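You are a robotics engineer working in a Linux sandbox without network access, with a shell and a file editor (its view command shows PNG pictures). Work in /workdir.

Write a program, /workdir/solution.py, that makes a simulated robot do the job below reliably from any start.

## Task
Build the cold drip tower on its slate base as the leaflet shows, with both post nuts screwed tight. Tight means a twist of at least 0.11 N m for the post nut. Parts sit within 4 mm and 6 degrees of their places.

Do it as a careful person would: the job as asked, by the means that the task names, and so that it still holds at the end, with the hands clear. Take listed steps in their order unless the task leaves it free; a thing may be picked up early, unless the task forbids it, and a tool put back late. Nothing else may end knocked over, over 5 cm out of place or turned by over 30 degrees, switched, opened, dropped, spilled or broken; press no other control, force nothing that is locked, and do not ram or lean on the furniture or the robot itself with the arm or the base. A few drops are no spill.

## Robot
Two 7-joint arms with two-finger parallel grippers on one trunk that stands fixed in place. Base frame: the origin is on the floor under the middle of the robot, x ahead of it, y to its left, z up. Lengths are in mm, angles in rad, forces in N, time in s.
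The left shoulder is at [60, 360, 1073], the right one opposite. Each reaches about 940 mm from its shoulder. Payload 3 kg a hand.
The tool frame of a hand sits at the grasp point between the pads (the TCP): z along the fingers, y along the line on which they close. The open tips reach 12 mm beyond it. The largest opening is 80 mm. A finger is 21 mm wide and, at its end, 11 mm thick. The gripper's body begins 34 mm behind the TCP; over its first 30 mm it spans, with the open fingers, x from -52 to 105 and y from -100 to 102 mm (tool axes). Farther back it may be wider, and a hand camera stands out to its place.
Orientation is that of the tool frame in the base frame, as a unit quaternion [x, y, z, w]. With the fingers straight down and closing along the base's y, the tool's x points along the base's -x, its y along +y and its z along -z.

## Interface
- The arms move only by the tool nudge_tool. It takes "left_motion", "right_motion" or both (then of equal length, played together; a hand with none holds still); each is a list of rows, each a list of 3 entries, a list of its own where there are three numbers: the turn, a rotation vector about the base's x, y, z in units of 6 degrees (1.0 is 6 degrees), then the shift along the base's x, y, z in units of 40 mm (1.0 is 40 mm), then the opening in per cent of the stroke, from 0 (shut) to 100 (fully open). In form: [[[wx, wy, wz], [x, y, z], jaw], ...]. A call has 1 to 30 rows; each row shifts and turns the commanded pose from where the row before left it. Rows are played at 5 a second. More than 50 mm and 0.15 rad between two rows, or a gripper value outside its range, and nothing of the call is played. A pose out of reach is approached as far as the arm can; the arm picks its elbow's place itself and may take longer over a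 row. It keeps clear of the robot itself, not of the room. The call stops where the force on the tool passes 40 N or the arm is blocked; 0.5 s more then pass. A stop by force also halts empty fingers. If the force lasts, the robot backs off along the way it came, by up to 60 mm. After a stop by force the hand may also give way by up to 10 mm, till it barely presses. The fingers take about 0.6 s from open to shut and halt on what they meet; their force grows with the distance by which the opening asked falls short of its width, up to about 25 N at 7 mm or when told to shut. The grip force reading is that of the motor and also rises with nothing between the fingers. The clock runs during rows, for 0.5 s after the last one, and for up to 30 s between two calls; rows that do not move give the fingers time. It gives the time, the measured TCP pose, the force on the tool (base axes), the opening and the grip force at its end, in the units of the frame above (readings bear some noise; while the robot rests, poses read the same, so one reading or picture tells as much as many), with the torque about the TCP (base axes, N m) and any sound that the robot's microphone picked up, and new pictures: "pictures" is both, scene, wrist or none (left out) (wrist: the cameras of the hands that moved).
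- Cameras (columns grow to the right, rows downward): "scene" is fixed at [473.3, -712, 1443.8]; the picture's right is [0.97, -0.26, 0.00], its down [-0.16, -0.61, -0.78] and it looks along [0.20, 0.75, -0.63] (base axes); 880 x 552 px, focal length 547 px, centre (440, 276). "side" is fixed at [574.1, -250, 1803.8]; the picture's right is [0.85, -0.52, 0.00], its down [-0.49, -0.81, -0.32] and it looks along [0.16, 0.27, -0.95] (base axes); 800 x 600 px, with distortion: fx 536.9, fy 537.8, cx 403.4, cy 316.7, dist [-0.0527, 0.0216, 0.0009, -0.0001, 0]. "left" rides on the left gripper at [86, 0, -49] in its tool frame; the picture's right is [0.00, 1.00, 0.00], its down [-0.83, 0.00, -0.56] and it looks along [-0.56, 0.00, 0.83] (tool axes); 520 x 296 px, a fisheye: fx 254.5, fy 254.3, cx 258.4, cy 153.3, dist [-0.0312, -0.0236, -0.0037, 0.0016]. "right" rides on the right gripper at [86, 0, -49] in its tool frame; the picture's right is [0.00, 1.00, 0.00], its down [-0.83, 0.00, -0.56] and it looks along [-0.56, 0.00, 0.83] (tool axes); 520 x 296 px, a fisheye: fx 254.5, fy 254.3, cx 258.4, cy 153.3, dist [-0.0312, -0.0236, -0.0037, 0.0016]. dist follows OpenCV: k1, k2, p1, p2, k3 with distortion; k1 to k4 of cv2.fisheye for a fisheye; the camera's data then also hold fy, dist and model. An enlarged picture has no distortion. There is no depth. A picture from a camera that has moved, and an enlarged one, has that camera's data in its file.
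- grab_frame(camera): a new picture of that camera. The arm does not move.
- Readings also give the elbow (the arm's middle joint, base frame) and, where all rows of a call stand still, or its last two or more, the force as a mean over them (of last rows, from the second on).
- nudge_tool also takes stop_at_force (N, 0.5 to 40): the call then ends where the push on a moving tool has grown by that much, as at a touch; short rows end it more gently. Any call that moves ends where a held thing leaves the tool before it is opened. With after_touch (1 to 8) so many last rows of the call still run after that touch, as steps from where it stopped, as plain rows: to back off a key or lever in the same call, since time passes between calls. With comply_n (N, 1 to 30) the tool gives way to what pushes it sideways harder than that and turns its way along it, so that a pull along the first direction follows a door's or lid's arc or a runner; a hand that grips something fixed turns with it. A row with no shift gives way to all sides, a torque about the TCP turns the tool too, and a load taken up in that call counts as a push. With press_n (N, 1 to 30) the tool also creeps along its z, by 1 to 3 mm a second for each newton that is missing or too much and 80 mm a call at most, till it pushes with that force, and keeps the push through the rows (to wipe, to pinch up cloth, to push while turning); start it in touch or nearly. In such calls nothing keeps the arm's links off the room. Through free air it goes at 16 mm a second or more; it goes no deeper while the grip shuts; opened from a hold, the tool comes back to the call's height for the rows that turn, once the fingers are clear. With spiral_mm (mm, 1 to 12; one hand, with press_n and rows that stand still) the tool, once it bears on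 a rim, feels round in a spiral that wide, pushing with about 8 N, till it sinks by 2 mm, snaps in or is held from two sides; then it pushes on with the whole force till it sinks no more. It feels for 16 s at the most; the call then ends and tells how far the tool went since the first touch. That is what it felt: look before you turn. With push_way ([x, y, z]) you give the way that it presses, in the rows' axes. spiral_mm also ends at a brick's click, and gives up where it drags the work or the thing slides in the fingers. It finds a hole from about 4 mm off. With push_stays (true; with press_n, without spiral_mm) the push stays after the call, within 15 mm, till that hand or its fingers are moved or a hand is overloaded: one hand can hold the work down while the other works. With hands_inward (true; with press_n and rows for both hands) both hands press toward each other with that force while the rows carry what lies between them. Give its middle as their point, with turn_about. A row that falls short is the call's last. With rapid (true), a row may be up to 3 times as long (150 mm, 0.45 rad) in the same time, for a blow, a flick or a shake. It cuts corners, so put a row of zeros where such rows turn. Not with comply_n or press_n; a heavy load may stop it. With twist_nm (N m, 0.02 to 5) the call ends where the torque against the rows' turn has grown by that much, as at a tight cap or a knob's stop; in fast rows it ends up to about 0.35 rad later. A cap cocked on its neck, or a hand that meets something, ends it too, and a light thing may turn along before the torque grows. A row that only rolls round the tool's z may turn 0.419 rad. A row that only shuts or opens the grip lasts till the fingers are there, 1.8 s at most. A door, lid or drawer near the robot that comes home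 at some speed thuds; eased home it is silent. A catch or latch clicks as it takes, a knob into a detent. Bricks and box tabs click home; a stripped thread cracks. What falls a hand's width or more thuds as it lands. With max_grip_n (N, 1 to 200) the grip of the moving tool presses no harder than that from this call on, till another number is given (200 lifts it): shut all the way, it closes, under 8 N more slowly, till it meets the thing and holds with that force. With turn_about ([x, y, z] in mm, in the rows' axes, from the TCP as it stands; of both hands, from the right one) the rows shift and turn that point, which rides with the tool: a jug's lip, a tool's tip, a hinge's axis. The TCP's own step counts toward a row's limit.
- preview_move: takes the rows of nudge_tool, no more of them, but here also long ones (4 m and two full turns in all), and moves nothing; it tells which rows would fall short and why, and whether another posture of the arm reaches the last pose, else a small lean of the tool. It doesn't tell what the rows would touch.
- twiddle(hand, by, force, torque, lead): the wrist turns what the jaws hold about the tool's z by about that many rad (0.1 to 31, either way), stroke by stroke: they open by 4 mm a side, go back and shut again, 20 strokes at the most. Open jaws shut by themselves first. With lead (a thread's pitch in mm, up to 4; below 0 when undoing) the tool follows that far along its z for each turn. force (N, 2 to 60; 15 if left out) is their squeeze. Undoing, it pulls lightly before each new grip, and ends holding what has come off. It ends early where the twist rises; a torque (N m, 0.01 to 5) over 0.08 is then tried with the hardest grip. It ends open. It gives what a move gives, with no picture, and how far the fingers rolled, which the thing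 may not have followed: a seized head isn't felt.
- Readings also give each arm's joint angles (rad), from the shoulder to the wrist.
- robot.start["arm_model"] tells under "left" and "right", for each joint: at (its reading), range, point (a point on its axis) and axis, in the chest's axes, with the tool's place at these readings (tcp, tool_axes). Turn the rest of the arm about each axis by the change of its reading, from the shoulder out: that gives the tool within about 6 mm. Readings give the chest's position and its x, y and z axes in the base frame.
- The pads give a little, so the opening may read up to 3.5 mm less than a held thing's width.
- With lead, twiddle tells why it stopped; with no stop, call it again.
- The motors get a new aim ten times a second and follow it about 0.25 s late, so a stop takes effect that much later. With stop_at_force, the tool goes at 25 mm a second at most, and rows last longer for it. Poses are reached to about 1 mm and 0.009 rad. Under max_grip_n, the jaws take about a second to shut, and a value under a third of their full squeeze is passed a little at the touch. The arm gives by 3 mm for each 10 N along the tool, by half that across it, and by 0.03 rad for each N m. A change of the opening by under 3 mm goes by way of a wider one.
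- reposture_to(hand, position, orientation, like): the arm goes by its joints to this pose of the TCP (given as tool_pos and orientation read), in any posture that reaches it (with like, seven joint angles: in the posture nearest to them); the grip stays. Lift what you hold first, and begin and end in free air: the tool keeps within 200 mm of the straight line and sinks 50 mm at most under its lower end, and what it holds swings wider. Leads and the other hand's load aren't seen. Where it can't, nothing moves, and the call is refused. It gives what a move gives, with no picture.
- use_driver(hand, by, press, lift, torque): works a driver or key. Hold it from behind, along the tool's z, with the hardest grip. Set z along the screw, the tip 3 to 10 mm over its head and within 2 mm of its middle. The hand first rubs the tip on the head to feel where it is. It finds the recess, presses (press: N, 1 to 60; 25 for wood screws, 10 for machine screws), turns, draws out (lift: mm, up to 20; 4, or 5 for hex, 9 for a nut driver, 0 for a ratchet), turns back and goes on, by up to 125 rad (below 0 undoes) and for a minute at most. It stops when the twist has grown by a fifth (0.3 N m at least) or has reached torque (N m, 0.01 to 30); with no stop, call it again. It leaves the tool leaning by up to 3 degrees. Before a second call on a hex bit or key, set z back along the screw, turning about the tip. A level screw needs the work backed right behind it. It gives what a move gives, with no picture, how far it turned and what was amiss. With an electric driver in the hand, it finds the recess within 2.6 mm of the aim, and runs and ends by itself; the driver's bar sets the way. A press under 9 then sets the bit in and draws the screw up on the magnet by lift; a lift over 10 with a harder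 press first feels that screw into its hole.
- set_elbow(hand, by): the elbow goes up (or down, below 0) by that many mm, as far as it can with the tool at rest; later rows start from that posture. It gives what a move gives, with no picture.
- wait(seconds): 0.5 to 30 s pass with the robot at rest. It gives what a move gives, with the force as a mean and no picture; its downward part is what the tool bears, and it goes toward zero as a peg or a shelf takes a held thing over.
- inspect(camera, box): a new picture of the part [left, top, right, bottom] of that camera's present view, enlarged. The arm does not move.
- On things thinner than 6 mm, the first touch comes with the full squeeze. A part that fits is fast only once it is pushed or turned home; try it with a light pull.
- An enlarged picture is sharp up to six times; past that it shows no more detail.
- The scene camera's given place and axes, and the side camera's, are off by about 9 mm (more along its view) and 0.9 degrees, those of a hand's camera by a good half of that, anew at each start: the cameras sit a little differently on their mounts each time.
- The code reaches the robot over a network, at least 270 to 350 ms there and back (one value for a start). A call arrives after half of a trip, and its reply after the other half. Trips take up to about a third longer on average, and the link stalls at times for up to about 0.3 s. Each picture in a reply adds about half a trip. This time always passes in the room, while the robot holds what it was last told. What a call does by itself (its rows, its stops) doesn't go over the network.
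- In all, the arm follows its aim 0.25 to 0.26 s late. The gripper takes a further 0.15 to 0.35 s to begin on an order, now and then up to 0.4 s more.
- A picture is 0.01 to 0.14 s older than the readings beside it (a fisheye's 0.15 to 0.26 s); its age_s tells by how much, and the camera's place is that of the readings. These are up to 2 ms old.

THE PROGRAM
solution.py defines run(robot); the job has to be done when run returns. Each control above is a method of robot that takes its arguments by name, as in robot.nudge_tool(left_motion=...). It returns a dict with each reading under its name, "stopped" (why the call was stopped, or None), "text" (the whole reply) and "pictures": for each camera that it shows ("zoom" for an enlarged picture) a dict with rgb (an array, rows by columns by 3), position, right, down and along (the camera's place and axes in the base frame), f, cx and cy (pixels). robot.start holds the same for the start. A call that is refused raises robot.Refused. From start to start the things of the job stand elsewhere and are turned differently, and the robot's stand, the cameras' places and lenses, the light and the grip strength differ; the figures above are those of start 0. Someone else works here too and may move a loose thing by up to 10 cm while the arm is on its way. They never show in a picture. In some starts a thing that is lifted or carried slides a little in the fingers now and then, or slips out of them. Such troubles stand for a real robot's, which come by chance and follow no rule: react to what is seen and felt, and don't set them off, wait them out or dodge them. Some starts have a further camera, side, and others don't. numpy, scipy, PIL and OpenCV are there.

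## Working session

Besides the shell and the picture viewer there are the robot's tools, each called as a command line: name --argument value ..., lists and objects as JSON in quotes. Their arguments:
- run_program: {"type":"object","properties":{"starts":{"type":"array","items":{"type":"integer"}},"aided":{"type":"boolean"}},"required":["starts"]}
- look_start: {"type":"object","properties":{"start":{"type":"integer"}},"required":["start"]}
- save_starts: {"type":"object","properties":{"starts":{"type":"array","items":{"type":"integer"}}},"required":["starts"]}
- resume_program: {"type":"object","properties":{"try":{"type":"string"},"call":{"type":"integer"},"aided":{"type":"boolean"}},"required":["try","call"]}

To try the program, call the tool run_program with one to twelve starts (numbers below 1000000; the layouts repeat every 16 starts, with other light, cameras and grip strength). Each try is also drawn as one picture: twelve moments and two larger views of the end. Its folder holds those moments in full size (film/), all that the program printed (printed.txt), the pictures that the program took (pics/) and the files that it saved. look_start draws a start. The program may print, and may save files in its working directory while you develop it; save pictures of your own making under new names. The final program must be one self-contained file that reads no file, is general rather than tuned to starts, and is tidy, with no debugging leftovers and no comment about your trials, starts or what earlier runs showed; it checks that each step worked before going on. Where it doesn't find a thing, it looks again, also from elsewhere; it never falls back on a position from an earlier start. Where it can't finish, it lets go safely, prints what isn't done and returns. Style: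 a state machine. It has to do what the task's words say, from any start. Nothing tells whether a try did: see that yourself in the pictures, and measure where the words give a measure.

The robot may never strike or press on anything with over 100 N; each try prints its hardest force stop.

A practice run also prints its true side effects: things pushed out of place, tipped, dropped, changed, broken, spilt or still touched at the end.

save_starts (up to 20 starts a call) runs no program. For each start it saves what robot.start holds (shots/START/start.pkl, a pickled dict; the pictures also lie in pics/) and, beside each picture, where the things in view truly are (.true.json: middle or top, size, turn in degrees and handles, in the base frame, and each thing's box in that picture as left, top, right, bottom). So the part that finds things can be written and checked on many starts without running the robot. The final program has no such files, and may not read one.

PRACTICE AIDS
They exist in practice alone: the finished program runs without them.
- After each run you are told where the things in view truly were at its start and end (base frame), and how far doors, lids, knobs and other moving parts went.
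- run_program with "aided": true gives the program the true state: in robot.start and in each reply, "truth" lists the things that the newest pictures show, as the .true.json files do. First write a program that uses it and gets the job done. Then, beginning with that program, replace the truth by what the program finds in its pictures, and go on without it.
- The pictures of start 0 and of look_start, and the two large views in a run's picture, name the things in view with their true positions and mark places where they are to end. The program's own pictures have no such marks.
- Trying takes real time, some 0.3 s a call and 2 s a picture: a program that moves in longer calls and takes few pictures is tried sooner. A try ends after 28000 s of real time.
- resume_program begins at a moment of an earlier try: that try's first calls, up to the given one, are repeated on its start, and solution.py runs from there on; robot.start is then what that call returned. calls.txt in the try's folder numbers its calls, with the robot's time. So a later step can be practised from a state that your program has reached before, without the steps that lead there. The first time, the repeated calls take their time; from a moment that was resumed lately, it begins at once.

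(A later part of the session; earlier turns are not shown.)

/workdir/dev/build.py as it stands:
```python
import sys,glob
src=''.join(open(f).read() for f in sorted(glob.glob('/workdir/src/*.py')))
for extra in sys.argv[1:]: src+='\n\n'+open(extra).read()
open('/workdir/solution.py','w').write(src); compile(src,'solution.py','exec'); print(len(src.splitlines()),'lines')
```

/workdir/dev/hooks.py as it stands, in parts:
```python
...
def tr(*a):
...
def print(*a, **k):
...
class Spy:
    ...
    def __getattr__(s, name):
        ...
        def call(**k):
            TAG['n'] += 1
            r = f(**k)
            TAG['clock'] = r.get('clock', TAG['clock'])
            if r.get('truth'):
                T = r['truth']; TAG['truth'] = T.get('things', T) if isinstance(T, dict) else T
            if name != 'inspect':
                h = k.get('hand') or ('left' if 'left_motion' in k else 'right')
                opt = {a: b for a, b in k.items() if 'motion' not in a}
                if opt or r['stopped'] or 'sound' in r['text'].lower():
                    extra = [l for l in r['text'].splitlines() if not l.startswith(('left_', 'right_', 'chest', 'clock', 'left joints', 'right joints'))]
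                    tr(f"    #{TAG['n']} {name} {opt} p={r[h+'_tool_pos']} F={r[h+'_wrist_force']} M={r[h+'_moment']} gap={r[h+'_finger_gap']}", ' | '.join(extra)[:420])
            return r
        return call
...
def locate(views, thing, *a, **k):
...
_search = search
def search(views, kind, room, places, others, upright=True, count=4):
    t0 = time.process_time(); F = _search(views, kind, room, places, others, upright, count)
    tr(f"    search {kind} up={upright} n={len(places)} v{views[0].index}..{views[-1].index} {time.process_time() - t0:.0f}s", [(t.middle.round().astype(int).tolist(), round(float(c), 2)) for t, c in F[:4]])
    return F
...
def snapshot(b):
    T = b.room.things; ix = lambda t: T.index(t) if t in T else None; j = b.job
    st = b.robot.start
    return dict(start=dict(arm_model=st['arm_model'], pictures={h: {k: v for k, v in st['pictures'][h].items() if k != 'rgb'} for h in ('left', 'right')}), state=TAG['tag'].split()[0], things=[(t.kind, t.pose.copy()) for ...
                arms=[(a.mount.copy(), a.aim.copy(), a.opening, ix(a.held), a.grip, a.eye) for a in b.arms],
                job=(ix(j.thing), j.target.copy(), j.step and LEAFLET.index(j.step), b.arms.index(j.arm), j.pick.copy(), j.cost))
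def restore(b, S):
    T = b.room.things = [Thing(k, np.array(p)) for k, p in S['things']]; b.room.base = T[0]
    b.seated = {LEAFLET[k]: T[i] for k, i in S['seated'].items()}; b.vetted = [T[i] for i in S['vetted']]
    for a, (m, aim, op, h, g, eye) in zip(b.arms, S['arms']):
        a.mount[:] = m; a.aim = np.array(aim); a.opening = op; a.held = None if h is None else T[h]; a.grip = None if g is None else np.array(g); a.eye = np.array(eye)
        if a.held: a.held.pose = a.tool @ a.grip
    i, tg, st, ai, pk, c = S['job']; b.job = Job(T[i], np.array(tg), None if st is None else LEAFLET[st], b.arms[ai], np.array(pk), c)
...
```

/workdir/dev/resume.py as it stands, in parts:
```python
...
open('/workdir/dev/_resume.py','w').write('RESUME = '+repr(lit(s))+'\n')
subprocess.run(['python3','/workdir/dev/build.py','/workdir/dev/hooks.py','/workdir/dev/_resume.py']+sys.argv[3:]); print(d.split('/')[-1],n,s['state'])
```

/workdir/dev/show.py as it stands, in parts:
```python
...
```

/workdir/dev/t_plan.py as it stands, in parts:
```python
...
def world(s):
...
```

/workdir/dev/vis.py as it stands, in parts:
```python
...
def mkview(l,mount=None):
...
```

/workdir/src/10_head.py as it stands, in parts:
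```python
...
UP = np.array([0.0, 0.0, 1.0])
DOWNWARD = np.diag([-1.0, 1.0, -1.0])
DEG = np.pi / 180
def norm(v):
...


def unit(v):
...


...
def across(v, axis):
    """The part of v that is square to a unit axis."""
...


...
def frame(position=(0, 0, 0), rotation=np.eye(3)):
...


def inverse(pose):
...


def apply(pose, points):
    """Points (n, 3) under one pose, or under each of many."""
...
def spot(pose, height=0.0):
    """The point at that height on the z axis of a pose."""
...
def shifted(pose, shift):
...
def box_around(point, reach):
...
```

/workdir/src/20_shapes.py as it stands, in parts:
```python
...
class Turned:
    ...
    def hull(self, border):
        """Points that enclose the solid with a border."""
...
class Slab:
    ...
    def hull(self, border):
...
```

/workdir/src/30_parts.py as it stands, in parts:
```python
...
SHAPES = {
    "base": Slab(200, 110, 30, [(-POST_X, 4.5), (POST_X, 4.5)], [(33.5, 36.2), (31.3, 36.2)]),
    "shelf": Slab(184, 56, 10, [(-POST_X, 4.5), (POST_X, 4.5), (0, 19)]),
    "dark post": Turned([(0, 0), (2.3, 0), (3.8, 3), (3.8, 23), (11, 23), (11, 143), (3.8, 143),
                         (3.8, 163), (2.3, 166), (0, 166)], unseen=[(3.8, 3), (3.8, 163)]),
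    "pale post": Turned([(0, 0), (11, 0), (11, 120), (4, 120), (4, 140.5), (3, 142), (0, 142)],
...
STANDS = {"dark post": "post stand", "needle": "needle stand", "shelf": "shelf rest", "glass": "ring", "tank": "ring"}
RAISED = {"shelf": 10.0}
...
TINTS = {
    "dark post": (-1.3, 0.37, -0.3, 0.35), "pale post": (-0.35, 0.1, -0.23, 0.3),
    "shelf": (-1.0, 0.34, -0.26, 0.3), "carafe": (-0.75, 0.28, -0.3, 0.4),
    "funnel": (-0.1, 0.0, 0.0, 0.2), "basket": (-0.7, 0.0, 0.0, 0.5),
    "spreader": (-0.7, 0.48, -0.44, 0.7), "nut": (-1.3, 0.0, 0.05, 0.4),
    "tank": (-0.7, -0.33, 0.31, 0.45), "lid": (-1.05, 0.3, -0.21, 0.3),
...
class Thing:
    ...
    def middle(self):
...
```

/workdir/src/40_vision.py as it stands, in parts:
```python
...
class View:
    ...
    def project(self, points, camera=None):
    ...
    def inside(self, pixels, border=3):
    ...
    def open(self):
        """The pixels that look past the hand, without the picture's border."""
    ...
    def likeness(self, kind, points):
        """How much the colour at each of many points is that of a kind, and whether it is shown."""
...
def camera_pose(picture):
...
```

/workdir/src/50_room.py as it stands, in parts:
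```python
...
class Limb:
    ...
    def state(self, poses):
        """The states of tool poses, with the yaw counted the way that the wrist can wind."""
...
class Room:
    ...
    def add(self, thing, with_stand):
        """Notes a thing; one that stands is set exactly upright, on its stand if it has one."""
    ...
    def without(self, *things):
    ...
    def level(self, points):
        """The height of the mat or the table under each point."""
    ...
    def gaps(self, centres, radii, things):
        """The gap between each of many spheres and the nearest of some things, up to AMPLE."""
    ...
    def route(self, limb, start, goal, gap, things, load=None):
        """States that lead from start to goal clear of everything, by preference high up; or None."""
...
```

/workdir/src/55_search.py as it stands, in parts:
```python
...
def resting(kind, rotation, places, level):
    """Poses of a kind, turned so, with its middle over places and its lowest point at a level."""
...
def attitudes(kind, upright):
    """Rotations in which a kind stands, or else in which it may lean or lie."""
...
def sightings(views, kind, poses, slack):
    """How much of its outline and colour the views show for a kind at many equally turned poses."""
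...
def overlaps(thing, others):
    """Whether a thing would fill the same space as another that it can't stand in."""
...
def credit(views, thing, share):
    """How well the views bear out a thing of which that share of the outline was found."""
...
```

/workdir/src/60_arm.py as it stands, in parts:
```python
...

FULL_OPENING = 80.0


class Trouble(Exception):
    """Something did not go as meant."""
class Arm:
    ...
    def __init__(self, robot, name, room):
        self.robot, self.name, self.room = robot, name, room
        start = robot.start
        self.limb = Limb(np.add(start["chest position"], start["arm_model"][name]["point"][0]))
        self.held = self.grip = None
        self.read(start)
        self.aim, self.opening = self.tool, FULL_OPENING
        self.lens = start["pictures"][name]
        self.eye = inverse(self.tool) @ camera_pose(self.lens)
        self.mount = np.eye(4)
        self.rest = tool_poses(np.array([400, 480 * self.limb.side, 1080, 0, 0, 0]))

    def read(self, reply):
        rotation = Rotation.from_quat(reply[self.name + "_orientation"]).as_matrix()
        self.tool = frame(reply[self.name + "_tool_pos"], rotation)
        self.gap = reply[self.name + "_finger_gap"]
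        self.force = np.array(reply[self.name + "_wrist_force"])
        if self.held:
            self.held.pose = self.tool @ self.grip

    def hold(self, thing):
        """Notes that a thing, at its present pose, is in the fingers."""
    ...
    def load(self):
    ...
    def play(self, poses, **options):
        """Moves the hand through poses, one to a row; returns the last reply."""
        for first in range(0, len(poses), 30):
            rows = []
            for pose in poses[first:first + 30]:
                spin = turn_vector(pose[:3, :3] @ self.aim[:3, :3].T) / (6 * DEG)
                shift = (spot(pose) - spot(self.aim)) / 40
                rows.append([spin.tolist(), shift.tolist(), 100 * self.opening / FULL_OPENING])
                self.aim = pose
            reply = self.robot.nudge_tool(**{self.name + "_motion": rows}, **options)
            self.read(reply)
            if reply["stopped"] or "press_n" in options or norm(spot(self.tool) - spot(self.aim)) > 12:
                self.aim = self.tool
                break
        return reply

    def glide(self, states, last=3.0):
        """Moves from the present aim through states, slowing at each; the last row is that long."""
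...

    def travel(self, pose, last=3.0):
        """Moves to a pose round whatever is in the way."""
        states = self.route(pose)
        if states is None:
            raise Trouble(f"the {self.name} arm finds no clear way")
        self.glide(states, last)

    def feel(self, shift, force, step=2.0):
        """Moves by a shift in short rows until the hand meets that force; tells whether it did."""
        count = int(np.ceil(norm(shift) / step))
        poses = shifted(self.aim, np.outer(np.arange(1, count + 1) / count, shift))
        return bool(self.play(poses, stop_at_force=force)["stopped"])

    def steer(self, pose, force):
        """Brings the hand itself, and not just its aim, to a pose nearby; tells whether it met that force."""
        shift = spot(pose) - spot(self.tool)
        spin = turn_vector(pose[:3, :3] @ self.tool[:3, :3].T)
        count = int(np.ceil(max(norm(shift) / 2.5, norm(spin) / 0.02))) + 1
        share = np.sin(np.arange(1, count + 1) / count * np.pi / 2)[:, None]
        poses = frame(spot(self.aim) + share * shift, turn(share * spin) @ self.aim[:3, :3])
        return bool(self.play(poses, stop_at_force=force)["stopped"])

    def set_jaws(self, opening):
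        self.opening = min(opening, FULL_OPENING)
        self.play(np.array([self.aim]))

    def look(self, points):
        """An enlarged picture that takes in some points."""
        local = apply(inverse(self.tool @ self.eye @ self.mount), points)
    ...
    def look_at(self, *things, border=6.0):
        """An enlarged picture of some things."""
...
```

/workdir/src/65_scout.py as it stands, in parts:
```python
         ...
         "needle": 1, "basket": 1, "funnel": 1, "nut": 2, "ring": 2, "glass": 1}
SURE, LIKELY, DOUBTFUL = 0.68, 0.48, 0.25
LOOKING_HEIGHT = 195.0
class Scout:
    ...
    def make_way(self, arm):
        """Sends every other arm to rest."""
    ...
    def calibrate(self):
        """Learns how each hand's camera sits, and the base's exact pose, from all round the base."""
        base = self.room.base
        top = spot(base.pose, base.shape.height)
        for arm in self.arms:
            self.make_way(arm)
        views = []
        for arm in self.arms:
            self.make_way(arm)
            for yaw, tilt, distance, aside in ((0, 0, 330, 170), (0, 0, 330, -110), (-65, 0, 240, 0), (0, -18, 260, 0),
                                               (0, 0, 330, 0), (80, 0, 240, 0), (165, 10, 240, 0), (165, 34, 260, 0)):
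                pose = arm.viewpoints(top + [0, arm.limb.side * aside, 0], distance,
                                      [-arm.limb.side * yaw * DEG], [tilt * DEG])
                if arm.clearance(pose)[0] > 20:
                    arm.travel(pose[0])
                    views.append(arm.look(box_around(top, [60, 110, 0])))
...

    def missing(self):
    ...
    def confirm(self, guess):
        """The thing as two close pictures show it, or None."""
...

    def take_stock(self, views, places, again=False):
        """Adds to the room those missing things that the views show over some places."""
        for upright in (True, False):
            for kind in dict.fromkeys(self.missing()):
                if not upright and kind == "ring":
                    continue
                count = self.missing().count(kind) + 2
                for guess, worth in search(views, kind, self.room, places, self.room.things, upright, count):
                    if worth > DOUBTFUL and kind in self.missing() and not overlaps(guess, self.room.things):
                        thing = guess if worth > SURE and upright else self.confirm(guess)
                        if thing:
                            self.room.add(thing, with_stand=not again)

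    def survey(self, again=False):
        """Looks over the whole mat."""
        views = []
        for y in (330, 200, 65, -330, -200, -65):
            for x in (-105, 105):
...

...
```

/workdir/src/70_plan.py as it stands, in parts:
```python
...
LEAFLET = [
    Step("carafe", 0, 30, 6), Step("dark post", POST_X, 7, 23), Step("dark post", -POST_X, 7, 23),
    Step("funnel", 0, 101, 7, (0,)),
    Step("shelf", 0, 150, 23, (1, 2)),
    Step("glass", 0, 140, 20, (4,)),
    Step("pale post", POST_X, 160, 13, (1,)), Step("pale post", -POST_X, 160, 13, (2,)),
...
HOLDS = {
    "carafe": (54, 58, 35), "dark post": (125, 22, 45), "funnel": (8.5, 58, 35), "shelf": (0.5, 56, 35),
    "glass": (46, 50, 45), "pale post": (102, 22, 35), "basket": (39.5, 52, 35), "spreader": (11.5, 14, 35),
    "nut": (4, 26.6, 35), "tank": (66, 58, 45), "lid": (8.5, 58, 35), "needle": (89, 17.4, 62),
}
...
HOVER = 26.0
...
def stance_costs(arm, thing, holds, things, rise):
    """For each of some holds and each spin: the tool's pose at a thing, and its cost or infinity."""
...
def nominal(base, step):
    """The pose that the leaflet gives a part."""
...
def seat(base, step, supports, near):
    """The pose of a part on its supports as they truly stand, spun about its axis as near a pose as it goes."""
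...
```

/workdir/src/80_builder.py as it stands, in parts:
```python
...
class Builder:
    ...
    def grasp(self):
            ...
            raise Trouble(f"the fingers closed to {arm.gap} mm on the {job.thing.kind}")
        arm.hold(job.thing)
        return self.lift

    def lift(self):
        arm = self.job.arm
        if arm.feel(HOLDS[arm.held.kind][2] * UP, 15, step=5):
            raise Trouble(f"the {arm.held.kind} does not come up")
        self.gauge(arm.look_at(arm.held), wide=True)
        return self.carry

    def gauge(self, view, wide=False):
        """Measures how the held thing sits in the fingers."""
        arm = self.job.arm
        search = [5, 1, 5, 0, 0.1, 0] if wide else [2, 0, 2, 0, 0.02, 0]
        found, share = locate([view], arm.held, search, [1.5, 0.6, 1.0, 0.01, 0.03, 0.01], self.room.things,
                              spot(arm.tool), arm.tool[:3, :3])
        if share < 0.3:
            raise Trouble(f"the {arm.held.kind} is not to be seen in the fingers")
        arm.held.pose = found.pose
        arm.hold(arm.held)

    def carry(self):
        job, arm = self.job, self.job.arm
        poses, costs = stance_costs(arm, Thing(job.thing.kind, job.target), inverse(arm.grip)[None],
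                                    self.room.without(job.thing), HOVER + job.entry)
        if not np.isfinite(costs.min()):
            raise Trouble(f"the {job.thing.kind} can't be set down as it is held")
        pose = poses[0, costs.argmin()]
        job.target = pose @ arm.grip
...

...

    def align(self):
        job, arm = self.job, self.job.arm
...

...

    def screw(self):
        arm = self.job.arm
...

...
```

resume_program --try "011_start3" --call 129

```text
start 3: the program ran to its end; ended at 386 s after 30 calls; force stops 0; side effects: tower low is still touched; picture: runs/013_start3/film.png
truly, at the start (base frame, mm): dark post middle [825.0, 335.0, 831.0], turned -90.0 degrees; pale post middle [745.0, 335.0, 819.0], turned -90.0 degrees; tower shelf middle [825.0, 135.0, 763.0], turned -90.0 degrees; dark post middle [825.0, -315.0, 831.0], turned -90.0 degrees; pale post middle [745.0, -315.0, 819.0], turned -90.0 degrees; tower shelf middle [825.0, -115.0, 763.0], turned -90.0 degrees; amber carafe middle [635.0, 187.0, 787.0], turned 169.0 degrees; carafe funnel middle [574.0, 362.0, 756.0], turned -73.0 degrees; brew glass middle [710.0, 175.0, 783.0], turned -90.0 degrees; coffee basket middle [674.0, 275.0, 772.0], turned -180.0 degrees; copper spreader middle [746.0, -234.0, 759.0], turned 81.0 degrees; blue water tank middle [897.0, -307.0, 793.0], turned 94.0 degrees; tank lid middle [564.0, -45.0, 757.0], turned 91.0 degrees; drip needle middle [605.0, -231.0, 799.0], turned -90.0 degrees; post nut middle [668.0, 375.0, 758.0], turned 110.0 degrees; post nut middle [537.0, -163.0, 758.0], turned 178.0 degrees
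truly, at the end (base frame, mm): dark post middle [664.0, 85.0, 868.0], turned -106.0 degrees; pale post middle [745.0, 335.0, 819.0], turned -90.0 degrees; tower shelf middle [825.0, 135.0, 763.0], turned -90.0 degrees; dark post middle [825.0, -315.0, 831.0], turned -90.0 degrees; pale post middle [745.0, -315.0, 819.0], turned -90.0 degrees; tower shelf middle [825.0, -115.0, 763.0], turned -90.0 degrees; amber carafe middle [664.0, 9.0, 817.0], turned 105.0 degrees; carafe funnel middle [574.0, 362.0, 756.0], turned -73.0 degrees; brew glass middle [710.0, 175.0, 783.0], turned -90.0 degrees; coffee basket middle [674.0, 275.0, 772.0], turned -180.0 degrees; copper spreader middle [746.0, -234.0, 759.0], turned 81.0 degrees; blue water tank middle [897.0, -307.0, 793.0], turned 94.0 degrees; tank lid middle [564.0, -45.0, 757.0], turned 91.0 degrees; drip needle middle [605.0, -231.0, 799.0], turned -90.0 degrees; post nut middle [668.0, 375.0, 758.0], turned 110.0 degrees; post nut middle [537.0, -163.0, 758.0], turned 178.0 degrees
<lambda>: the right arm finds no clear way
not done: dark post
not done: dark post
not done: funnel
not done: shelf
not done: glass
not done: pale post
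not done: pale post
not done: basket
not done: spreader
not done: shelf
not done: nut
not done: nut
not done: tank
not done: lid
not done: needle
```

```bash
cd /workdir; cut -c1-200 runs/013_start3/trace.txt | grep -v "not done" | grep -v "#"
```

```text
start read-aim [-0.3  -0.29 -0.97] cam-read [ 0.25 -0.68  0.11] base [664.48   9.42] true-aim [ 0.47 -0.4 ]
[0, 0, 6]/3 read-aim [-0.5   0.71 -0.67] cam-read [ 0.53 -0.89  0.41] base [664.63   9.26] true-aim [0.4  0.56]
[0, 0, -6]/6 read-aim [-0.6   1.01 -1.37] cam-read [ 0.54 -1.1   0.53] base [664.69   9.3 ] true-aim [0.25 0.6 ]
[0, 0, 6]/3 read-aim [-0.3  -0.09 -0.67] cam-read [ 0.36 -0.71 -0.04] base [664.56   9.71] true-aim [ 0.5  -0.51]
[0, 0, -6]/6 read-aim [-0.6  -0.09 -0.47] cam-read [ 0.44 -0.7  -0.18] base [664.65   9.58] true-aim [ 0.18 -0.37]
[0, 0, 6]/3 read-aim [-0.6   0.01 -0.67] cam-read [ 0.24 -1.   -0.08] base [664.34   9.46] true-aim [ 0.3  -0.45]
[0, 0, -6]/6 read-aim [ 0.2   0.51 -0.87] cam-read [ 0.21 -0.71  0.21] base [664.44   9.4 ] true-aim [0.97 0.4 ]
[0, 0, 6]/3 read-aim [ 0.4   0.61 -0.57] cam-read [ 0.24 -0.71 -0.15] base [664.46   9.46] true-aim [1.18 0.43]
[0, 0, -6]/6 read-aim [-0.1   0.61 -0.27] cam-read [ 0.43 -0.79 -0.19] base [664.58   9.4 ] true-aim [0.75 0.42]
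[0, 0, 6]/3 read-aim [-0.2   0.61 -0.07] cam-read [-0.06 -0.79  0.01] base [664.29   9.65] true-aim [0.45 0.17]
[0, 0, -6]/6 read-aim [-0.5  -0.49  0.23] cam-read [ 0.24 -0.69  0.31] base [664.61   9.36] true-aim [ 0.13 -0.54]
[1, 0, 0]/2 read-aim [-0.5  -0.39 -0.17] cam-read [ 0.21 -0.81  0.21] base [664.39   9.42] true-aim [ 0.32 -0.62]
[-1, 0, 0]/2 read-aim [-0.5   0.81 -0.27] cam-read [ 0.12 -1.09  0.3 ] base [664.3    9.29] true-aim [0.32 0.42]
[0, 1, 0]/2 read-aim [-0.5  -0.29 -0.37] cam-read [ 0.12 -0.99  0.41] base [664.32   9.26] true-aim [ 0.3  -0.55]
[0, -1, 0]/2 read-aim [-0.6  -0.79 -0.77] cam-read [ 0.55 -0.59  0.52] base [664.68   9.27] true-aim [ 0.26 -0.66]
PRINT <lambda>: the right arm finds no clear way
END 159 385.7 5.039500683
```

View /workdir/runs/011_start5/film/11_592s.png

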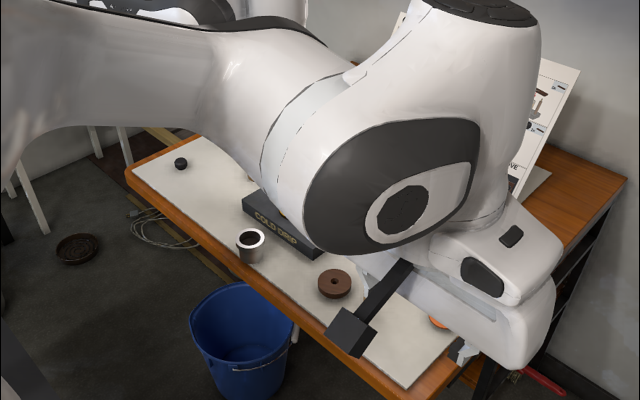

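```bash
cd /workdir && cat > /tmp/t.py <<'EOF'
exec(open('/workdir/dev/t_plan.py').read().split("if __name__")[0])
L=pickle.load(open('runs/011_start5/log.pkl','rb')); l=L[78]
room,arms,loose=world(5); room.things=[Thing(k,p) for k,p in l['things']]; room.base=room.things[0]
a=arms[0]; a.tool=a.aim=l['tool']; t=room.things[l['held']]; a.hold(t); a.gap=57; a.opening=0
tg=nominal(room.base,LEAFLET[0])
P,C=stance_costs(a,Thing(t.kind,tg),inverse(a.grip)[None],room.without(t),HOVER+6); p=P[0,C.argmin()]
r=a.route(shifted(p,32*UP)); r[:,3:]/=DEG; print(r)
for i in (76,75,74,73): print(i,L[i]['arm'],arms[0 if L[i]['arm']=='left' else 1].limb.state(L[i]['tool'])*[1,1,1,57.3,57.3,57.3])
EOF
python3 /tmp/t.py
```

```text
[[575.11 127.91 849.52 -46.15  -0.02  -0.08]
 [575.11 127.91 963.51 -46.15  -0.02  -0.08]
 [665.99 -39.22 963.51 -46.35   0.08   0.17]
 [665.99 -39.22 876.69 -46.35   0.08   0.17]]
76 left [574.1  130.04 873.04 -45.68  -0.02  -0.03]
75 left [518.44 185.13 966.23 -44.93  -0.2  -14.88]
74 left [550.45 115.03 980.38  29.96  -0.21   0.21]
73 left [ 525.52  118.05 1020.35   30.     -0.14  -15.01]
```

```bash
cd /workdir && python3 - <<'EOF'
def sub(f,a,b):
    s=open(f).read(); assert a in s,(f,a); open(f,'w').write(s.replace(a,b,1))
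sub('dev/hooks.py','''                if opt or r['stopped'] or 'sound' in r['text'].lower():
                    extra = [l for l in r['text'].splitlines() if not l.startswith(('left_', 'right_', 'chest', 'clock', 'left joints', 'right joints'))]
''','''                extra = [l for l in r['text'].splitlines() if not l.startswith(('left_', 'right_', 'chest', 'clock', 'left joints', 'right joints'))]
                if opt or extra:
''')
EOF
cat > dev/x2.py <<'EOF'
def EXPERIMENT(b):
    a=b.job.arm; a.aim=a.tool; a.opening=0; a.hold(b.job.thing)
    S=np.array([[575.11,127.91,849.52,-46.15,-0.02,-0.08],[575.11,127.91,963.51,-46.15,-0.02,-0.08],[665.99,-39.22,963.51,-46.35,0.08,0.17],[665.99,-39.22,876.69,-46.35,0.08,0.17]]); S[:,3:]*=DEG
    try: a.glide(S)
    except Trouble as t: tr(t)
    tr(b.robot.wait(seconds=.5)['text'])
EOF
python3 dev/resume.py 011_start5 175 dev/x2.py
```

```text
1683 lines
011_start5 175 approach
```

resume_program --try "011_start5" --call 184

```text
start 5: the program ran to its end; ended at 586 s after 3 calls; force stops 0; side effects: tower carafe is still touched; picture: runs/014_start5/film.png
truly, at the start (base frame, mm): dark post middle [825.0, 285.0, 831.0], turned -90.0 degrees; pale post middle [745.0, 285.0, 819.0], turned -90.0 degrees; tower shelf middle [825.0, 85.0, 763.0], turned -90.0 degrees; dark post middle [825.0, -365.0, 831.0], turned -90.0 degrees; pale post middle [745.0, -365.0, 819.0], turned -90.0 degrees; tower shelf middle [825.0, -165.0, 763.0], turned -90.0 degrees; amber carafe middle [630.0, 178.0, 787.0], turned -60.0 degrees; carafe funnel middle [749.0, 197.0, 756.0], turned 81.0 degrees; brew glass middle [909.0, 272.0, 783.0], turned -131.0 degrees; coffee basket middle [539.0, -53.0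, 772.0], turned -22.0 degrees; copper spreader middle [669.0, -385.0, 759.0], turned -123.0 degrees; blue water tank middle [742.0, -249.0, 793.0], turned -120.0 degrees; tank lid middle [591.0, -212.0, 757.0], turned 115.0 degrees; drip needle middle [605.0, -281.0, 799.0], turned -90.0 degrees; post nut middle [608.0, 268.0, 758.0], turned -55.0 degrees; post nut middle [831.0, -418.0, 758.0], turned 147.0 degrees
truly, at the end (base frame, mm): dark post middle [825.0, 285.0, 831.0], turned -90.0 degrees; pale post middle [745.0, 285.0, 819.0], turned -90.0 degrees; tower shelf middle [825.0, 85.0, 763.0], turned -90.0 degrees; dark post middle [825.0, -365.0, 831.0], turned -90.0 degrees; pale post middle [745.0, -365.0, 819.0], turned -90.0 degrees; tower shelf middle [825.0, -165.0, 763.0], turned -90.0 degrees; amber carafe middle [656.0, -20.0, 936.0], turned -60.0 degrees; carafe funnel middle [749.0, 197.0, 756.0], turned 81.0 degrees; brew glass middle [909.0, 272.0, 783.0], turned -131.0 degrees; coffee basket middle [539.0, -53.0, 772.0], turned -22.0 degrees; copper spreader middle [669.0, -385.0, 759.0], turned -123.0 degrees; blue water tank middle [742.0, -249.0, 793.0], turned -120.0 degrees; tank lid middle [591.0, -212.0, 757.0], turned 116.0 degrees; drip needle middle [605.0, -281.0, 799.0], turned -90.0 degrees; post nut middle [608.0, 268.0, 758.0], turned -55.0 degrees; post nut middle [831.0, -418.0, 758.0], turned 147.0 degrees
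not done: carafe
not done: dark post
not done: dark post
not done: funnel
not done: shelf
not done: glass
not done: pale post
not done: pale post
not done: basket
not done: spreader
not done: shelf
not done: nut
not done: nut
not done: tank
not done: lid
not done: needle
```

```bash
cd /workdir; cut -c1-600 runs/014_start5/trace.txt | grep -v "not done"
```

```text
    #177 nudge_tool {} p=[656.9, -21.7, 963.2] F=[0.5, 0.0, -0.7] M=[0.02, 0.0, 0.02] gap=57.6 left hand out of reach, approached as far as the arm can: row 17 (row 17: joint 1 at its end (1 is at the shoulder); short by 13.0 mm and 0.0 rad)
the left arm was held up: it fell short
    #178 wait {'seconds': 0.5} p=[401.3, -480.4, 1080.8] F=[0.0, 0.4, -0.2] M=[0.03, -0.01, -0.03] gap=80.1 
clock: 586.0
left_tool_pos: [657.1, -21.3, 963.6]
left_orientation: [0.394, 0.919, 0.002, 0.001]
left_wrist_force: [0.6, 0.2, -1.7]
left_mean force: [0.19, -0.03, -1.02]
left_moment: [-0.02, 0.01, 0.0]
left_finger_gap: 57.6
left_grip_force: 29.8
left_joint angles: [2.855, -1.353, -1.576, 1.405, -1.36, 1.604, 0.312]
left_elbow: [381.5, 364.7, 1143.1]
right_tool_pos: [401.3, -480.4, 1080.8]
right_orientation: [-0.002, 1.0, 0.002, -0.003]
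right_wrist_force: [0.0, 0.4, -0.2]
right_mean force: [0.28, -0.14, 0.16]
right_moment: [0.03, -0.01, -0.03]
right_finger_gap: 80.1
right_grip_force: 0.0
right_joint angles: [-0.087, -0.602, -0.229, 2.608, -0.141, 1.134, -0.22]
right_elbow: [-56.4, -367.6, 1380.1]
chest position: [-0.1, 0.0, 1073.1]
chest axes: [[1.0, 0.0, 0.0], [0.0, 1.0, 0.0], [0.0, 0.0, 1.0]]
END 178 586.0 1.19816036
```

```bash
cd /workdir && python3 - <<'EOF'
import pickle
s=pickle.load(open('shots/5/start.pkl','rb'))
for h in('left','right'):
    m=s['arm_model'][h]
    for k,v in m.items(): print(h,k,v)
print([k for k in s])
EOF
cat dev/t_fk.py dev/sw.py; head -c 600 runs/011_start5/calls.txt; ls runs/011_start5 runs/011_start5/pics | head -20; python3 -c "
import json,glob
f=sorted(glob.glob('/workdir/runs/011_start5/pics/*.json'))[-1]; print(f,open(f).read()[:1500])"
```

```text
left at [0.36198, -0.07889, 0.09529, 2.23542, 0.00908, 0.98471, 0.45221]
left range [[-2.86234, 2.86234], [-1.72788, 1.72788], [-2.86234, 2.86234], [0.10472, 3.03687], [-2.86234, 2.86234], [-0.57596, 3.12414], [-3.64774, 2.07694]]
left point [[60.0, 360.0, 0.0], [60.0, 360.0, 0.0], [36.7, 368.8, 315.0], [110.5, 332.5, 321.5], [439.0, 172.1, 177.9], [439.0, 172.1, 177.9], [518.1, 133.7, 70.9]]
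left axis [[0.0, 0.0, -1.0], [0.3542, 0.9352, 0.0], [0.0738, -0.0279, -0.9969], [0.4413, 0.8973, 0.0075], [-0.7494, 0.364, 0.5531], [0.4369, 0.8995, 0.0], [-0.0001, 0.0, 1.0]]
left slides [False, False, False, False, False, False, False]
left tcp [518.1, 133.7, -29.1]
left tool_axes [[-1.0, 0.0, -0.0001], [0.0, 1.0, 0.0], [0.0001, 0.0, -1.0]]
right at [0.01222, -0.17523, 0.08098, 2.21378, 0.01588, 1.10252, 0.08465]
right range [[-2.86234, 2.86234], [-1.72788, 1.72788], [-2.86234, 2.86234], [0.10472, 3.03687], [-2.86234, 2.86234], [-0.57596, 3.12414], [-3.64774, 2.07694]]
right point [[60.0, -360.0, 0.0], [60.0, -360.0, 0.0], [4.9, -360.7, 311.2], [85.8, -353.0, 325.5], [464.2, -319.5, 225.8], [464.2, -319.5, 225.8], [551.9, -312.1, 118.8]]
right axis [[0.0, 0.0, 1.0], [-0.0122, 0.9999, 0.0], [-0.1743, -0.0021, 0.9847], [-0.0918, 0.9957, -0.0141], [0.8892, 0.0756, -0.4513], [-0.0847, 0.9964, 0.0001], [0.0, 0.0001, -1.0]]
right slides [False, False, False, False, False, False, False]
right tcp [551.9, -312.1, 18.8]
right tool_axes [[-1.0, -0.0001, 0.0], [-0.0001, 1.0, 0.0001], [0.0, 0.0001, -1.0]]
['stopped', 'text', 'clock', 'left_tool_pos', 'left_orientation', 'left_wrist_force', 'left_moment', 'left_finger_gap', 'left_grip_force', 'left_joint angles', 'left_elbow', 'right_tool_pos', 'right_orientation', 'right_wrist_force', 'right_moment', 'right_finger_gap', 'right_grip_force', 'right_joint angles', 'right_elbow', 'chest position', 'chest axes', 'pictures', 'arm_model']
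exec(open('dev/vis.py').read())
for f,s in(('005_start0',0),('007_start3',3),('006_start0',0)):
    seen=set()
    for l in pickle.load(open(f'runs/{f}/log.pkl','rb')):
        for h,sg in(('left',1),('right',-1)):
            q=np.array(l['st'][h+'_joint angles']); key=tuple(np.round(q,0))
            if key in seen: continue
            seen.add(key); st=l['st']
            T=frame(st[h+'_tool_pos'],Rotation.from_quat(st[h+'_orientation']).as_matrix())
            L=Limb(np.array([60,360.*sg,1073])); lee,links=L.posture(T[None]); S=L.state(T)
            assert np.allclose(tool_poses(S),T,atol=1e-6)
            print(h[0],S[:3],np.degrees(S[3:]).round(),q[3:],'lee %.0f'%lee[0],'rollLee %.0f'%(200*(2.74-abs(q[6]+.785*(-sg)))),'r5lee %.0f'%(200*(q[5]-.25)))
exec(open('dev/lib0.py').read())
import glob
def fk(M,q):
    T=np.eye(4); pts=[];axs=[]
    for i in range(7):
        p=np.array(M['point'][i]);a=np.array(M['axis'][i]); pts.append(T[:3,:3]@p+T[:3,3]+[0,0,1073]); axs.append(T[:3,:3]@a)
        G=np.eye(4); G[:3,:3]=Rot.from_rotvec(a/np.linalg.norm(a)*(q[i]-M['at'][i])).as_matrix(); G[:3,3]=p-G[:3,:3]@p; T=T@G
    return np.array(pts),np.array(axs),T[:3,:3]@M['tcp']+T[:3,3]+[0,0,1073]
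if __name__=='__main__':
  for f,s in(('005_start0',0),('007_start3',3)):
    M=pickle.load(open(f'shots/{s}/start.pkl','rb'))['arm_model']; seen=set()
    for l in pickle.load(open(f'runs/{f}/log.pkl','rb')):
        for h in('left','right'):
            q=l['st'][h+'_joint angles']; key=tuple(np.round(q,1))
            if key in seen: continue
            seen.add(key)
            P,A,t=fk(M[h],q); S,E,W=P[0],P[3],P[4]; d=(W-S)/np.linalg.norm(W-S); up=np.array([0,0,1.])-d[2]*d; up/=np.linalg.norm(up); lat=np.cross(up,d)
            z=Rot.from_quat(l['st'][h+'_orientation']).as_matrix()[:,2]
            print(h[0],np.round(l['st'][h+'_tool_pos']),np.round(z,1),np.round(q,2),'sw %.0f'%np.degrees(np.arctan2((E-S)@lat,(E-S)@up)),'ext %.1f'%np.linalg.norm(W-S),np.round(t-l['st'][h+'_tool_pos'],1))
1 4.0 s nudge_tool
2 6.9 s nudge_tool
3 12.0 s nudge_tool
4 12.4 s inspect
5 18.2 s nudge_tool
6 23.0 s nudge_tool
7 23.4 s inspect
8 27.8 s nudge_tool
9 28.2 s inspect
10 32.5 s nudge_tool
11 33.0 s inspect
12 37.4 s nudge_tool
13 37.8 s inspect
14 40.7 s nudge_tool
15 41.1 s inspect
16 45.8 s nudge_tool
17 46.2 s inspect
18 51.1 s nudge_tool
19 51.6 s inspect
20 54.7 s nudge_tool
21 55.1 s inspect
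22 62.2 s nudge_tool
23 64.3 s nudge_tool
24 68.8 s nudge_tool
25 69.2 s inspect
26 73.5 s nudge_tool
27 74.1 s inspect
28 78.4 s nudge_tool
29 78.8 s inspect
30 83.4 s nudge_tool
31 83.8 s inspectruns/011_start5:
calls.txt
film
film.png
log.pkl
pics
printed.txt
snap.pkl
solution.py
trace.txt

runs/011_start5/pics:
000_left.json
000_left.png
000_right.json
000_right.png
000_scene.json
000_scene.png
000_side.json
000_side.png
/workdir/runs/011_start5/pics/220_zoom.json {"position": [515.8, 190.7, 899.1], "right": [0.7209, 0.693, 0.0004], "down": [0.5723, -0.5956, 0.5637], "along": [0.3908, -0.4062, -0.826], "f": 522.7, "cx": 241.6, "cy": 124.1, "age_s": 0.174}
```

```bash
cd /workdir && cat > /tmp/t.py <<'EOF'
exec(open('/workdir/dev/t_plan.py').read().split("if __name__")[0])
E=[]
for s in range(16):
    room,arms,_=world(s)
    for a in arms: E.append(np.r_[spot(a.eye),Rotation.from_matrix(a.eye[:3,:3]).as_euler('xyz',degrees=True)])
E=np.array(E); print(E[:6]); print(E.mean(0),E.std(0)); print(arms[0].eye)
import collections
for f in('005_start0','007_start3'):
    E=[]
    for l in pickle.load(open(f'runs/{f}/log.pkl','rb')):
        if 'P' in l and '@' in l['tag']:
            try: v=mkview(l)
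            except Exception as e: continue
            e=inverse(v.tool)@v.stated; E.append(spot(e))
    E=np.array(E); print(f,len(E),E.mean(0),E.std(0))
EOF
python3 /tmp/t.py
```

```text
[[ 85.8   -0.6  -50.1  -34.11  -0.1   90.07]
 [ 85.5   -0.5  -49.4  -34.1   -0.11  90.07]
 [ 86.5    0.1  -49.5  -34.24  -0.1   89.95]
 [ 86.4    0.1  -49.2  -34.22  -0.1   89.95]
 [ 85.4    0.1  -49.7  -34.21  -0.02  89.97]
 [ 85.5    0.2  -49.7  -34.23  -0.02  89.98]]
[ 85.94  -0.09 -49.42 -34.2   -0.    90.  ] [0.87 0.42 1.14 0.05 0.06 0.05]
[[  0.    -0.83  -0.56  85.1 ]
 [  1.     0.     0.     0.4 ]
 [ -0.    -0.56   0.83 -50.  ]
 [  0.     0.     0.     1.  ]]
005_start0 20 [ 85.84  -0.49 -49.64] [0.4  0.18 0.25]
007_start3 8 [ 85.66  -0.41 -49.75] [0.53 0.33 0.35]
```

```bash
cd /workdir
cat > /tmp/ed.py <<'EOF'
def sub(f,a,b):
    f='/workdir/'+f; s=open(f).read(); assert a in s,(f,a); open(f,'w').write(s.replace(a,b,1))
def between(f,a,b,new):
    f='/workdir/'+f; s=open(f).read(); i=s.index(a); j=s.index(b,i+1) if b else len(s); open(f,'w').write(s[:i]+new+s[j:])
EOF
python3 - <<'EOF'
exec(open('/tmp/ed.py').read())
A='src/60_arm.py'
sub(A,'FULL_OPENING = 80.0\n','FULL_OPENING = 80.0\nCAMERA_PLACE = (86.0, 0.0, -49.4)\n')
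sub(A,'''        self.held = self.grip = None
''','''        self.home = start["arm_model"][name]["at"]
        self.held = self.grip = None
        self.misreading, self.lag = np.zeros(3), np.zeros(3)
''')
sub(A,'self.eye = inverse(self.tool) @ camera_pose(self.lens)','self.eye = frame(CAMERA_PLACE, (inverse(self.tool) @ camera_pose(self.lens))[:3, :3])')
sub(A,'''        self.tool = frame(reply[self.name + "_tool_pos"], rotation)
''','''        self.reading = np.array(reply[self.name + "_tool_pos"])
        self.tool = frame(self.reading - self.misreading, rotation)
        self.joints = reply[self.name + "_joint angles"]
        self.elbow = np.array(reply[self.name + "_elbow"])
''')
sub(A,'''            if reply["stopped"] or "press_n" in options or norm(spot(self.tool) - spot(self.aim)) > 12:
                self.aim = self.tool
                break
        return reply
''','''            if reply["stopped"] or "press_n" in options or norm(spot(self.tool) - spot(self.aim)) > 12:
                self.aim = shifted(self.tool, -self.lag)
                break
            self.lag += 0.5 * (np.clip(spot(self.tool) - spot(self.aim), -3, 3) - self.lag)
        return reply
''')
between(A,'    def travel(','    def feel(','''    def travel(self, pose, last=3.0):
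        """Moves to a pose round whatever is in the way; an arm that twists on the way is set right at rest."""
        for goal in (pose, self.rest, pose):
            states = self.route(goal)
            if states is None:
                raise Trouble(f"the {self.name} arm finds no clear way")
            try:
                self.glide(states, last)
            except Trouble:
                if not self.twisted:
                    raise
            if not self.twisted:
                if goal is pose:
                    return
            elif goal is self.rest:
                self.untwist()

    @property
    def twisted(self):
        return abs(self.joints[2]) > 1.3

    def untwist(self):
        orientation = Rotation.from_matrix(self.rest[:3, :3]).as_quat()
        self.read(self.robot.reposture_to(hand=self.name, position=spot(self.rest).tolist(),
                                          orientation=orientation.tolist(), like=self.home))
        self.aim = self.rest

''')
sub(A,'''        shift = spot(pose) - spot(self.tool)
''','''        shift = spot(pose) - self.lag - spot(self.aim)
''')
sub(A,'''        if self.held:
            self.held.pose = self.tool @ self.grip
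        return View''','''        self.misreading += 0.4 * (self.reading - spot(self.tool) - self.misreading)
        if self.held:
            self.held.pose = self.tool @ self.grip
        return View''')

S='src/55_search.py'
between(S,'def search(',None,'''def promising(views, kind, room, places, others):
    """Those places over which the views show something of a kind's colour that is no known thing."""
    shape = SHAPES[kind]
    points = np.column_stack([places, room.level(places) + min(shape.radius, shape.height / 2)])
    like, shown = np.sum([view.likeness(kind, points) for view in views], axis=0)
    worth = like / (shown + 0.5) * (room.gaps(points, 0.0, others) > 0.5 * min(shape.radius, shape.height))
    return places[np.argsort(-worth)[:800]]


def search(views, kind, room, places, others, upright=True, count=4):
    """The likeliest things of a kind over some places, best first, each with its credit."""
    if kind == "needle" and upright:
        stands = [other for other in others if other.kind != STANDS[kind]]
        return [(Thing(kind, thing.pose), worth)
                for thing, worth in search(views, "needle in its stand", room, places, stands)]
    if not upright and kind in TINTS:
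        places = promising(views, kind, room, places, others)
    guesses = []
    for rotation in attitudes(kind, upright):
        poses = resting(kind, rotation, places, room.level(places) + RAISED.get(kind, 0) * upright)
        scores = sightings(views, kind, poses, 2.4 if upright else 3.0)
        for _ in range(25 if upright else 6):
            best = scores.argmax()
            guesses.append((scores[best], Thing(kind, poses[best])))
            scores[norm(places - places[best]) < 22] = 0
    guesses = [thing for score, thing in sorted(guesses, key=lambda guess: -guess[0])
               if score > 0.15 and not overlaps(thing, others)]
    found = []
    for guess in guesses[:count if upright else 3 * count]:
        showing = [view for view in views if view.inside(view.project(guess.middle[None]), 10)[0]]
        swing = 0.03 if upright else 0.2
        spread = [2, 2, 1 if upright else 4, swing, swing, swing]
        if showing:
            thing, share = locate(showing, guess, [3, 3, 0 if upright else 6, 0, 0, 0], spread, others, step=1.5)
            found.append((thing, credit(showing, thing, share)))
    return sorted(found, key=lambda pair: -pair[1])
''')
C='src/65_scout.py'
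between(C,'    def take_stock(','    def survey(','''    def take_stock(self, views, places, again=False):
        """Adds to the room those missing things that the views show over some places."""
        for upright in (True, False):
            for kind in dict.fromkeys(self.missing()):
                if not upright and (kind == "ring" or kind not in TINTS and len(places) > 8000):
                    continue
                count = self.missing().count(kind) + (2 if kind in TINTS else 5)
                doubted = []
                for guess, worth in search(views, kind, self.room, places, self.room.things, upright, count):
                    if worth > DOUBTFUL and kind in self.missing() and not overlaps(guess, self.room.things + doubted):
                        thing = guess if worth > (SURE if kind != "ring" else 0.3) and upright else self.confirm(guess)
                        if thing:
                            self.room.add(thing, with_stand=not again)
                        else:
                            doubted.append(guess)

''')
sub(C,'''        for arm in self.arms:
            self.make_way(arm)
        views = []''','''        views = []''')
sub(C,'SURE, LIKELY, DOUBTFUL = 0.68','SURE, LIKELY, DOUBTFUL = 0.62')

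B='src/80_builder.py'
between(B,'        arm.hold(job.thing)\n','    def carry(','''        arm.hold(job.thing)
        self.gauge(arm.look_at(job.thing), spot(job.thing.pose)[2])
        return self.lift

    def lift(self):
        arm = self.job.arm
        if arm.feel(HOLDS[arm.held.kind][2] * UP, 15, step=5):
            raise Trouble(f"the {arm.held.kind} does not come up")
        self.gauge(arm.look_at(arm.held))
        return self.carry

    def gauge(self, view, height=None):
        """Measures how the held thing sits in the fingers; height is that of its foot, where it is known."""
        arm = self.job.arm
        side = arm.tool[:3, 1]
        axes = np.column_stack([np.cross(side, unit(across(UP, side))), side, unit(across(UP, side))])
        free, share = locate([view], arm.held, [4, 1, 4, 0, 0.06, 0], [4, 1, 4, 0.01, 0.05, 0.01], self.room.things,
                             spot(arm.tool), axes)
        if height is not None:
            arm.held.pose = shifted(arm.held.pose, (height - spot(arm.held.pose)[2]) * UP)
        found, share = locate([view], arm.held, [3, 1, 0, 0, 0.03, 0], [2, 1, 0, 0.01, 0.02, 0.01], self.room.things,
                              spot(arm.tool), axes)
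        if share < 0.3:
            raise Trouble(f"the {arm.held.kind} is not to be seen in the fingers")
        arm.held.pose = found.pose
        arm.hold(arm.held)

''')
between(B,'    def align(','    def screw(','''    def size_up(self, height=None):
        """Measures the held thing and its seat in one picture."""
        job, arm = self.job, self.job.arm
        supports = [self.seated[LEAFLET[k]] for k in job.step.supports] or [self.room.base] if job.step else []
        mouth = box_around(spot(job.target, job.entry), [job.thing.shape.radius + 12] * 2 + [15])
        view = arm.look(np.vstack([mouth, apply(arm.held.pose, arm.held.shape.hull(5))]))
        self.gauge(view, height)
        for support in supports:
            found, share = locate([view], support, [2, 2, 0, 0, 0, 0], [1, 1, 0, 0, 0, 0], self.room.things)
            if share > 0.35:
                support.pose = found.pose
        if job.step:
            job.target = seat(self.room.base, job.step, supports, job.target)

    def hover(self, gap):
        job, arm = self.job, self.job.arm
        if arm.steer(shifted(job.target, (job.entry + gap) * UP) @ inverse(arm.grip), force=6):
            raise Trouble(f"the {job.thing.kind} met something over its seat")

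    def align(self):
        for gap in (12, 4):
            self.size_up()
            self.hover(gap)
        return self.insert

    def shortfall(self):
        return spot(self.job.thing.pose)[2] - spot(self.job.target)[2]

    def insert(self):
        job, arm = self.job, self.job.arm
        for _ in range(3):
            arm.feel(-(self.shortfall() + 4) * UP, 5, step=1.5)
            if job.step and job.step.kind == "nut":
                return self.screw
            if self.shortfall() < 2:
                return self.release
            if self.shortfall() > job.entry - 2:
                self.size_up(spot(job.target, job.entry)[2])
                arm.feel(3 * UP, 10)
                self.hover(3)
            else:
                arm.feel(-(self.shortfall() + 4) * UP, 12, step=1.5)
                if self.shortfall() < 2:
                    return self.release
                arm.play(np.array([arm.aim] * 3), press_n=10, spiral_mm=3, push_way=[0, 0, -1])
        raise Trouble(f"the {job.thing.kind} stays {self.shortfall():.1f} mm over its seat")

''')
H='dev/hooks.py'
sub(H,'''                if opt or extra:''','''                q = r[h + '_joint angles']
                if abs(q[2]) > 0.6 or abs(q[4]) > 1.5: extra.append(f"Q {q} ypr={np.degrees(Rotation.from_matrix(Rotation.from_quat(r[h+'_orientation']).as_matrix() @ DOWNWARD).as_euler('ZXY'))}")
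                if opt or extra:''')
sub(H,"' | '.join(extra)[:420])","' | '.join(extra).replace('the force on the tool changed by as much as was asked; the commanded pose now lies on the row\\'s line, as far along as the tool got', 'FORCE')[:420])")
sub(H,"a.eye = np.array(eye)","a.eye = np.array(eye); a.lag, a.misreading = S.get('lag', [[np.zeros(3)] * 2] * 2)[b.arms.index(a)] + np.zeros((2, 3))")
sub(H,"state=TAG['tag'].split()[0],","lag=[(a.lag.copy(), a.misreading.copy()) for a in b.arms], state=TAG['tag'].split()[0],")
EOF
python3 dev/build.py dev/hooks.py
```

```text
1731 lines
```

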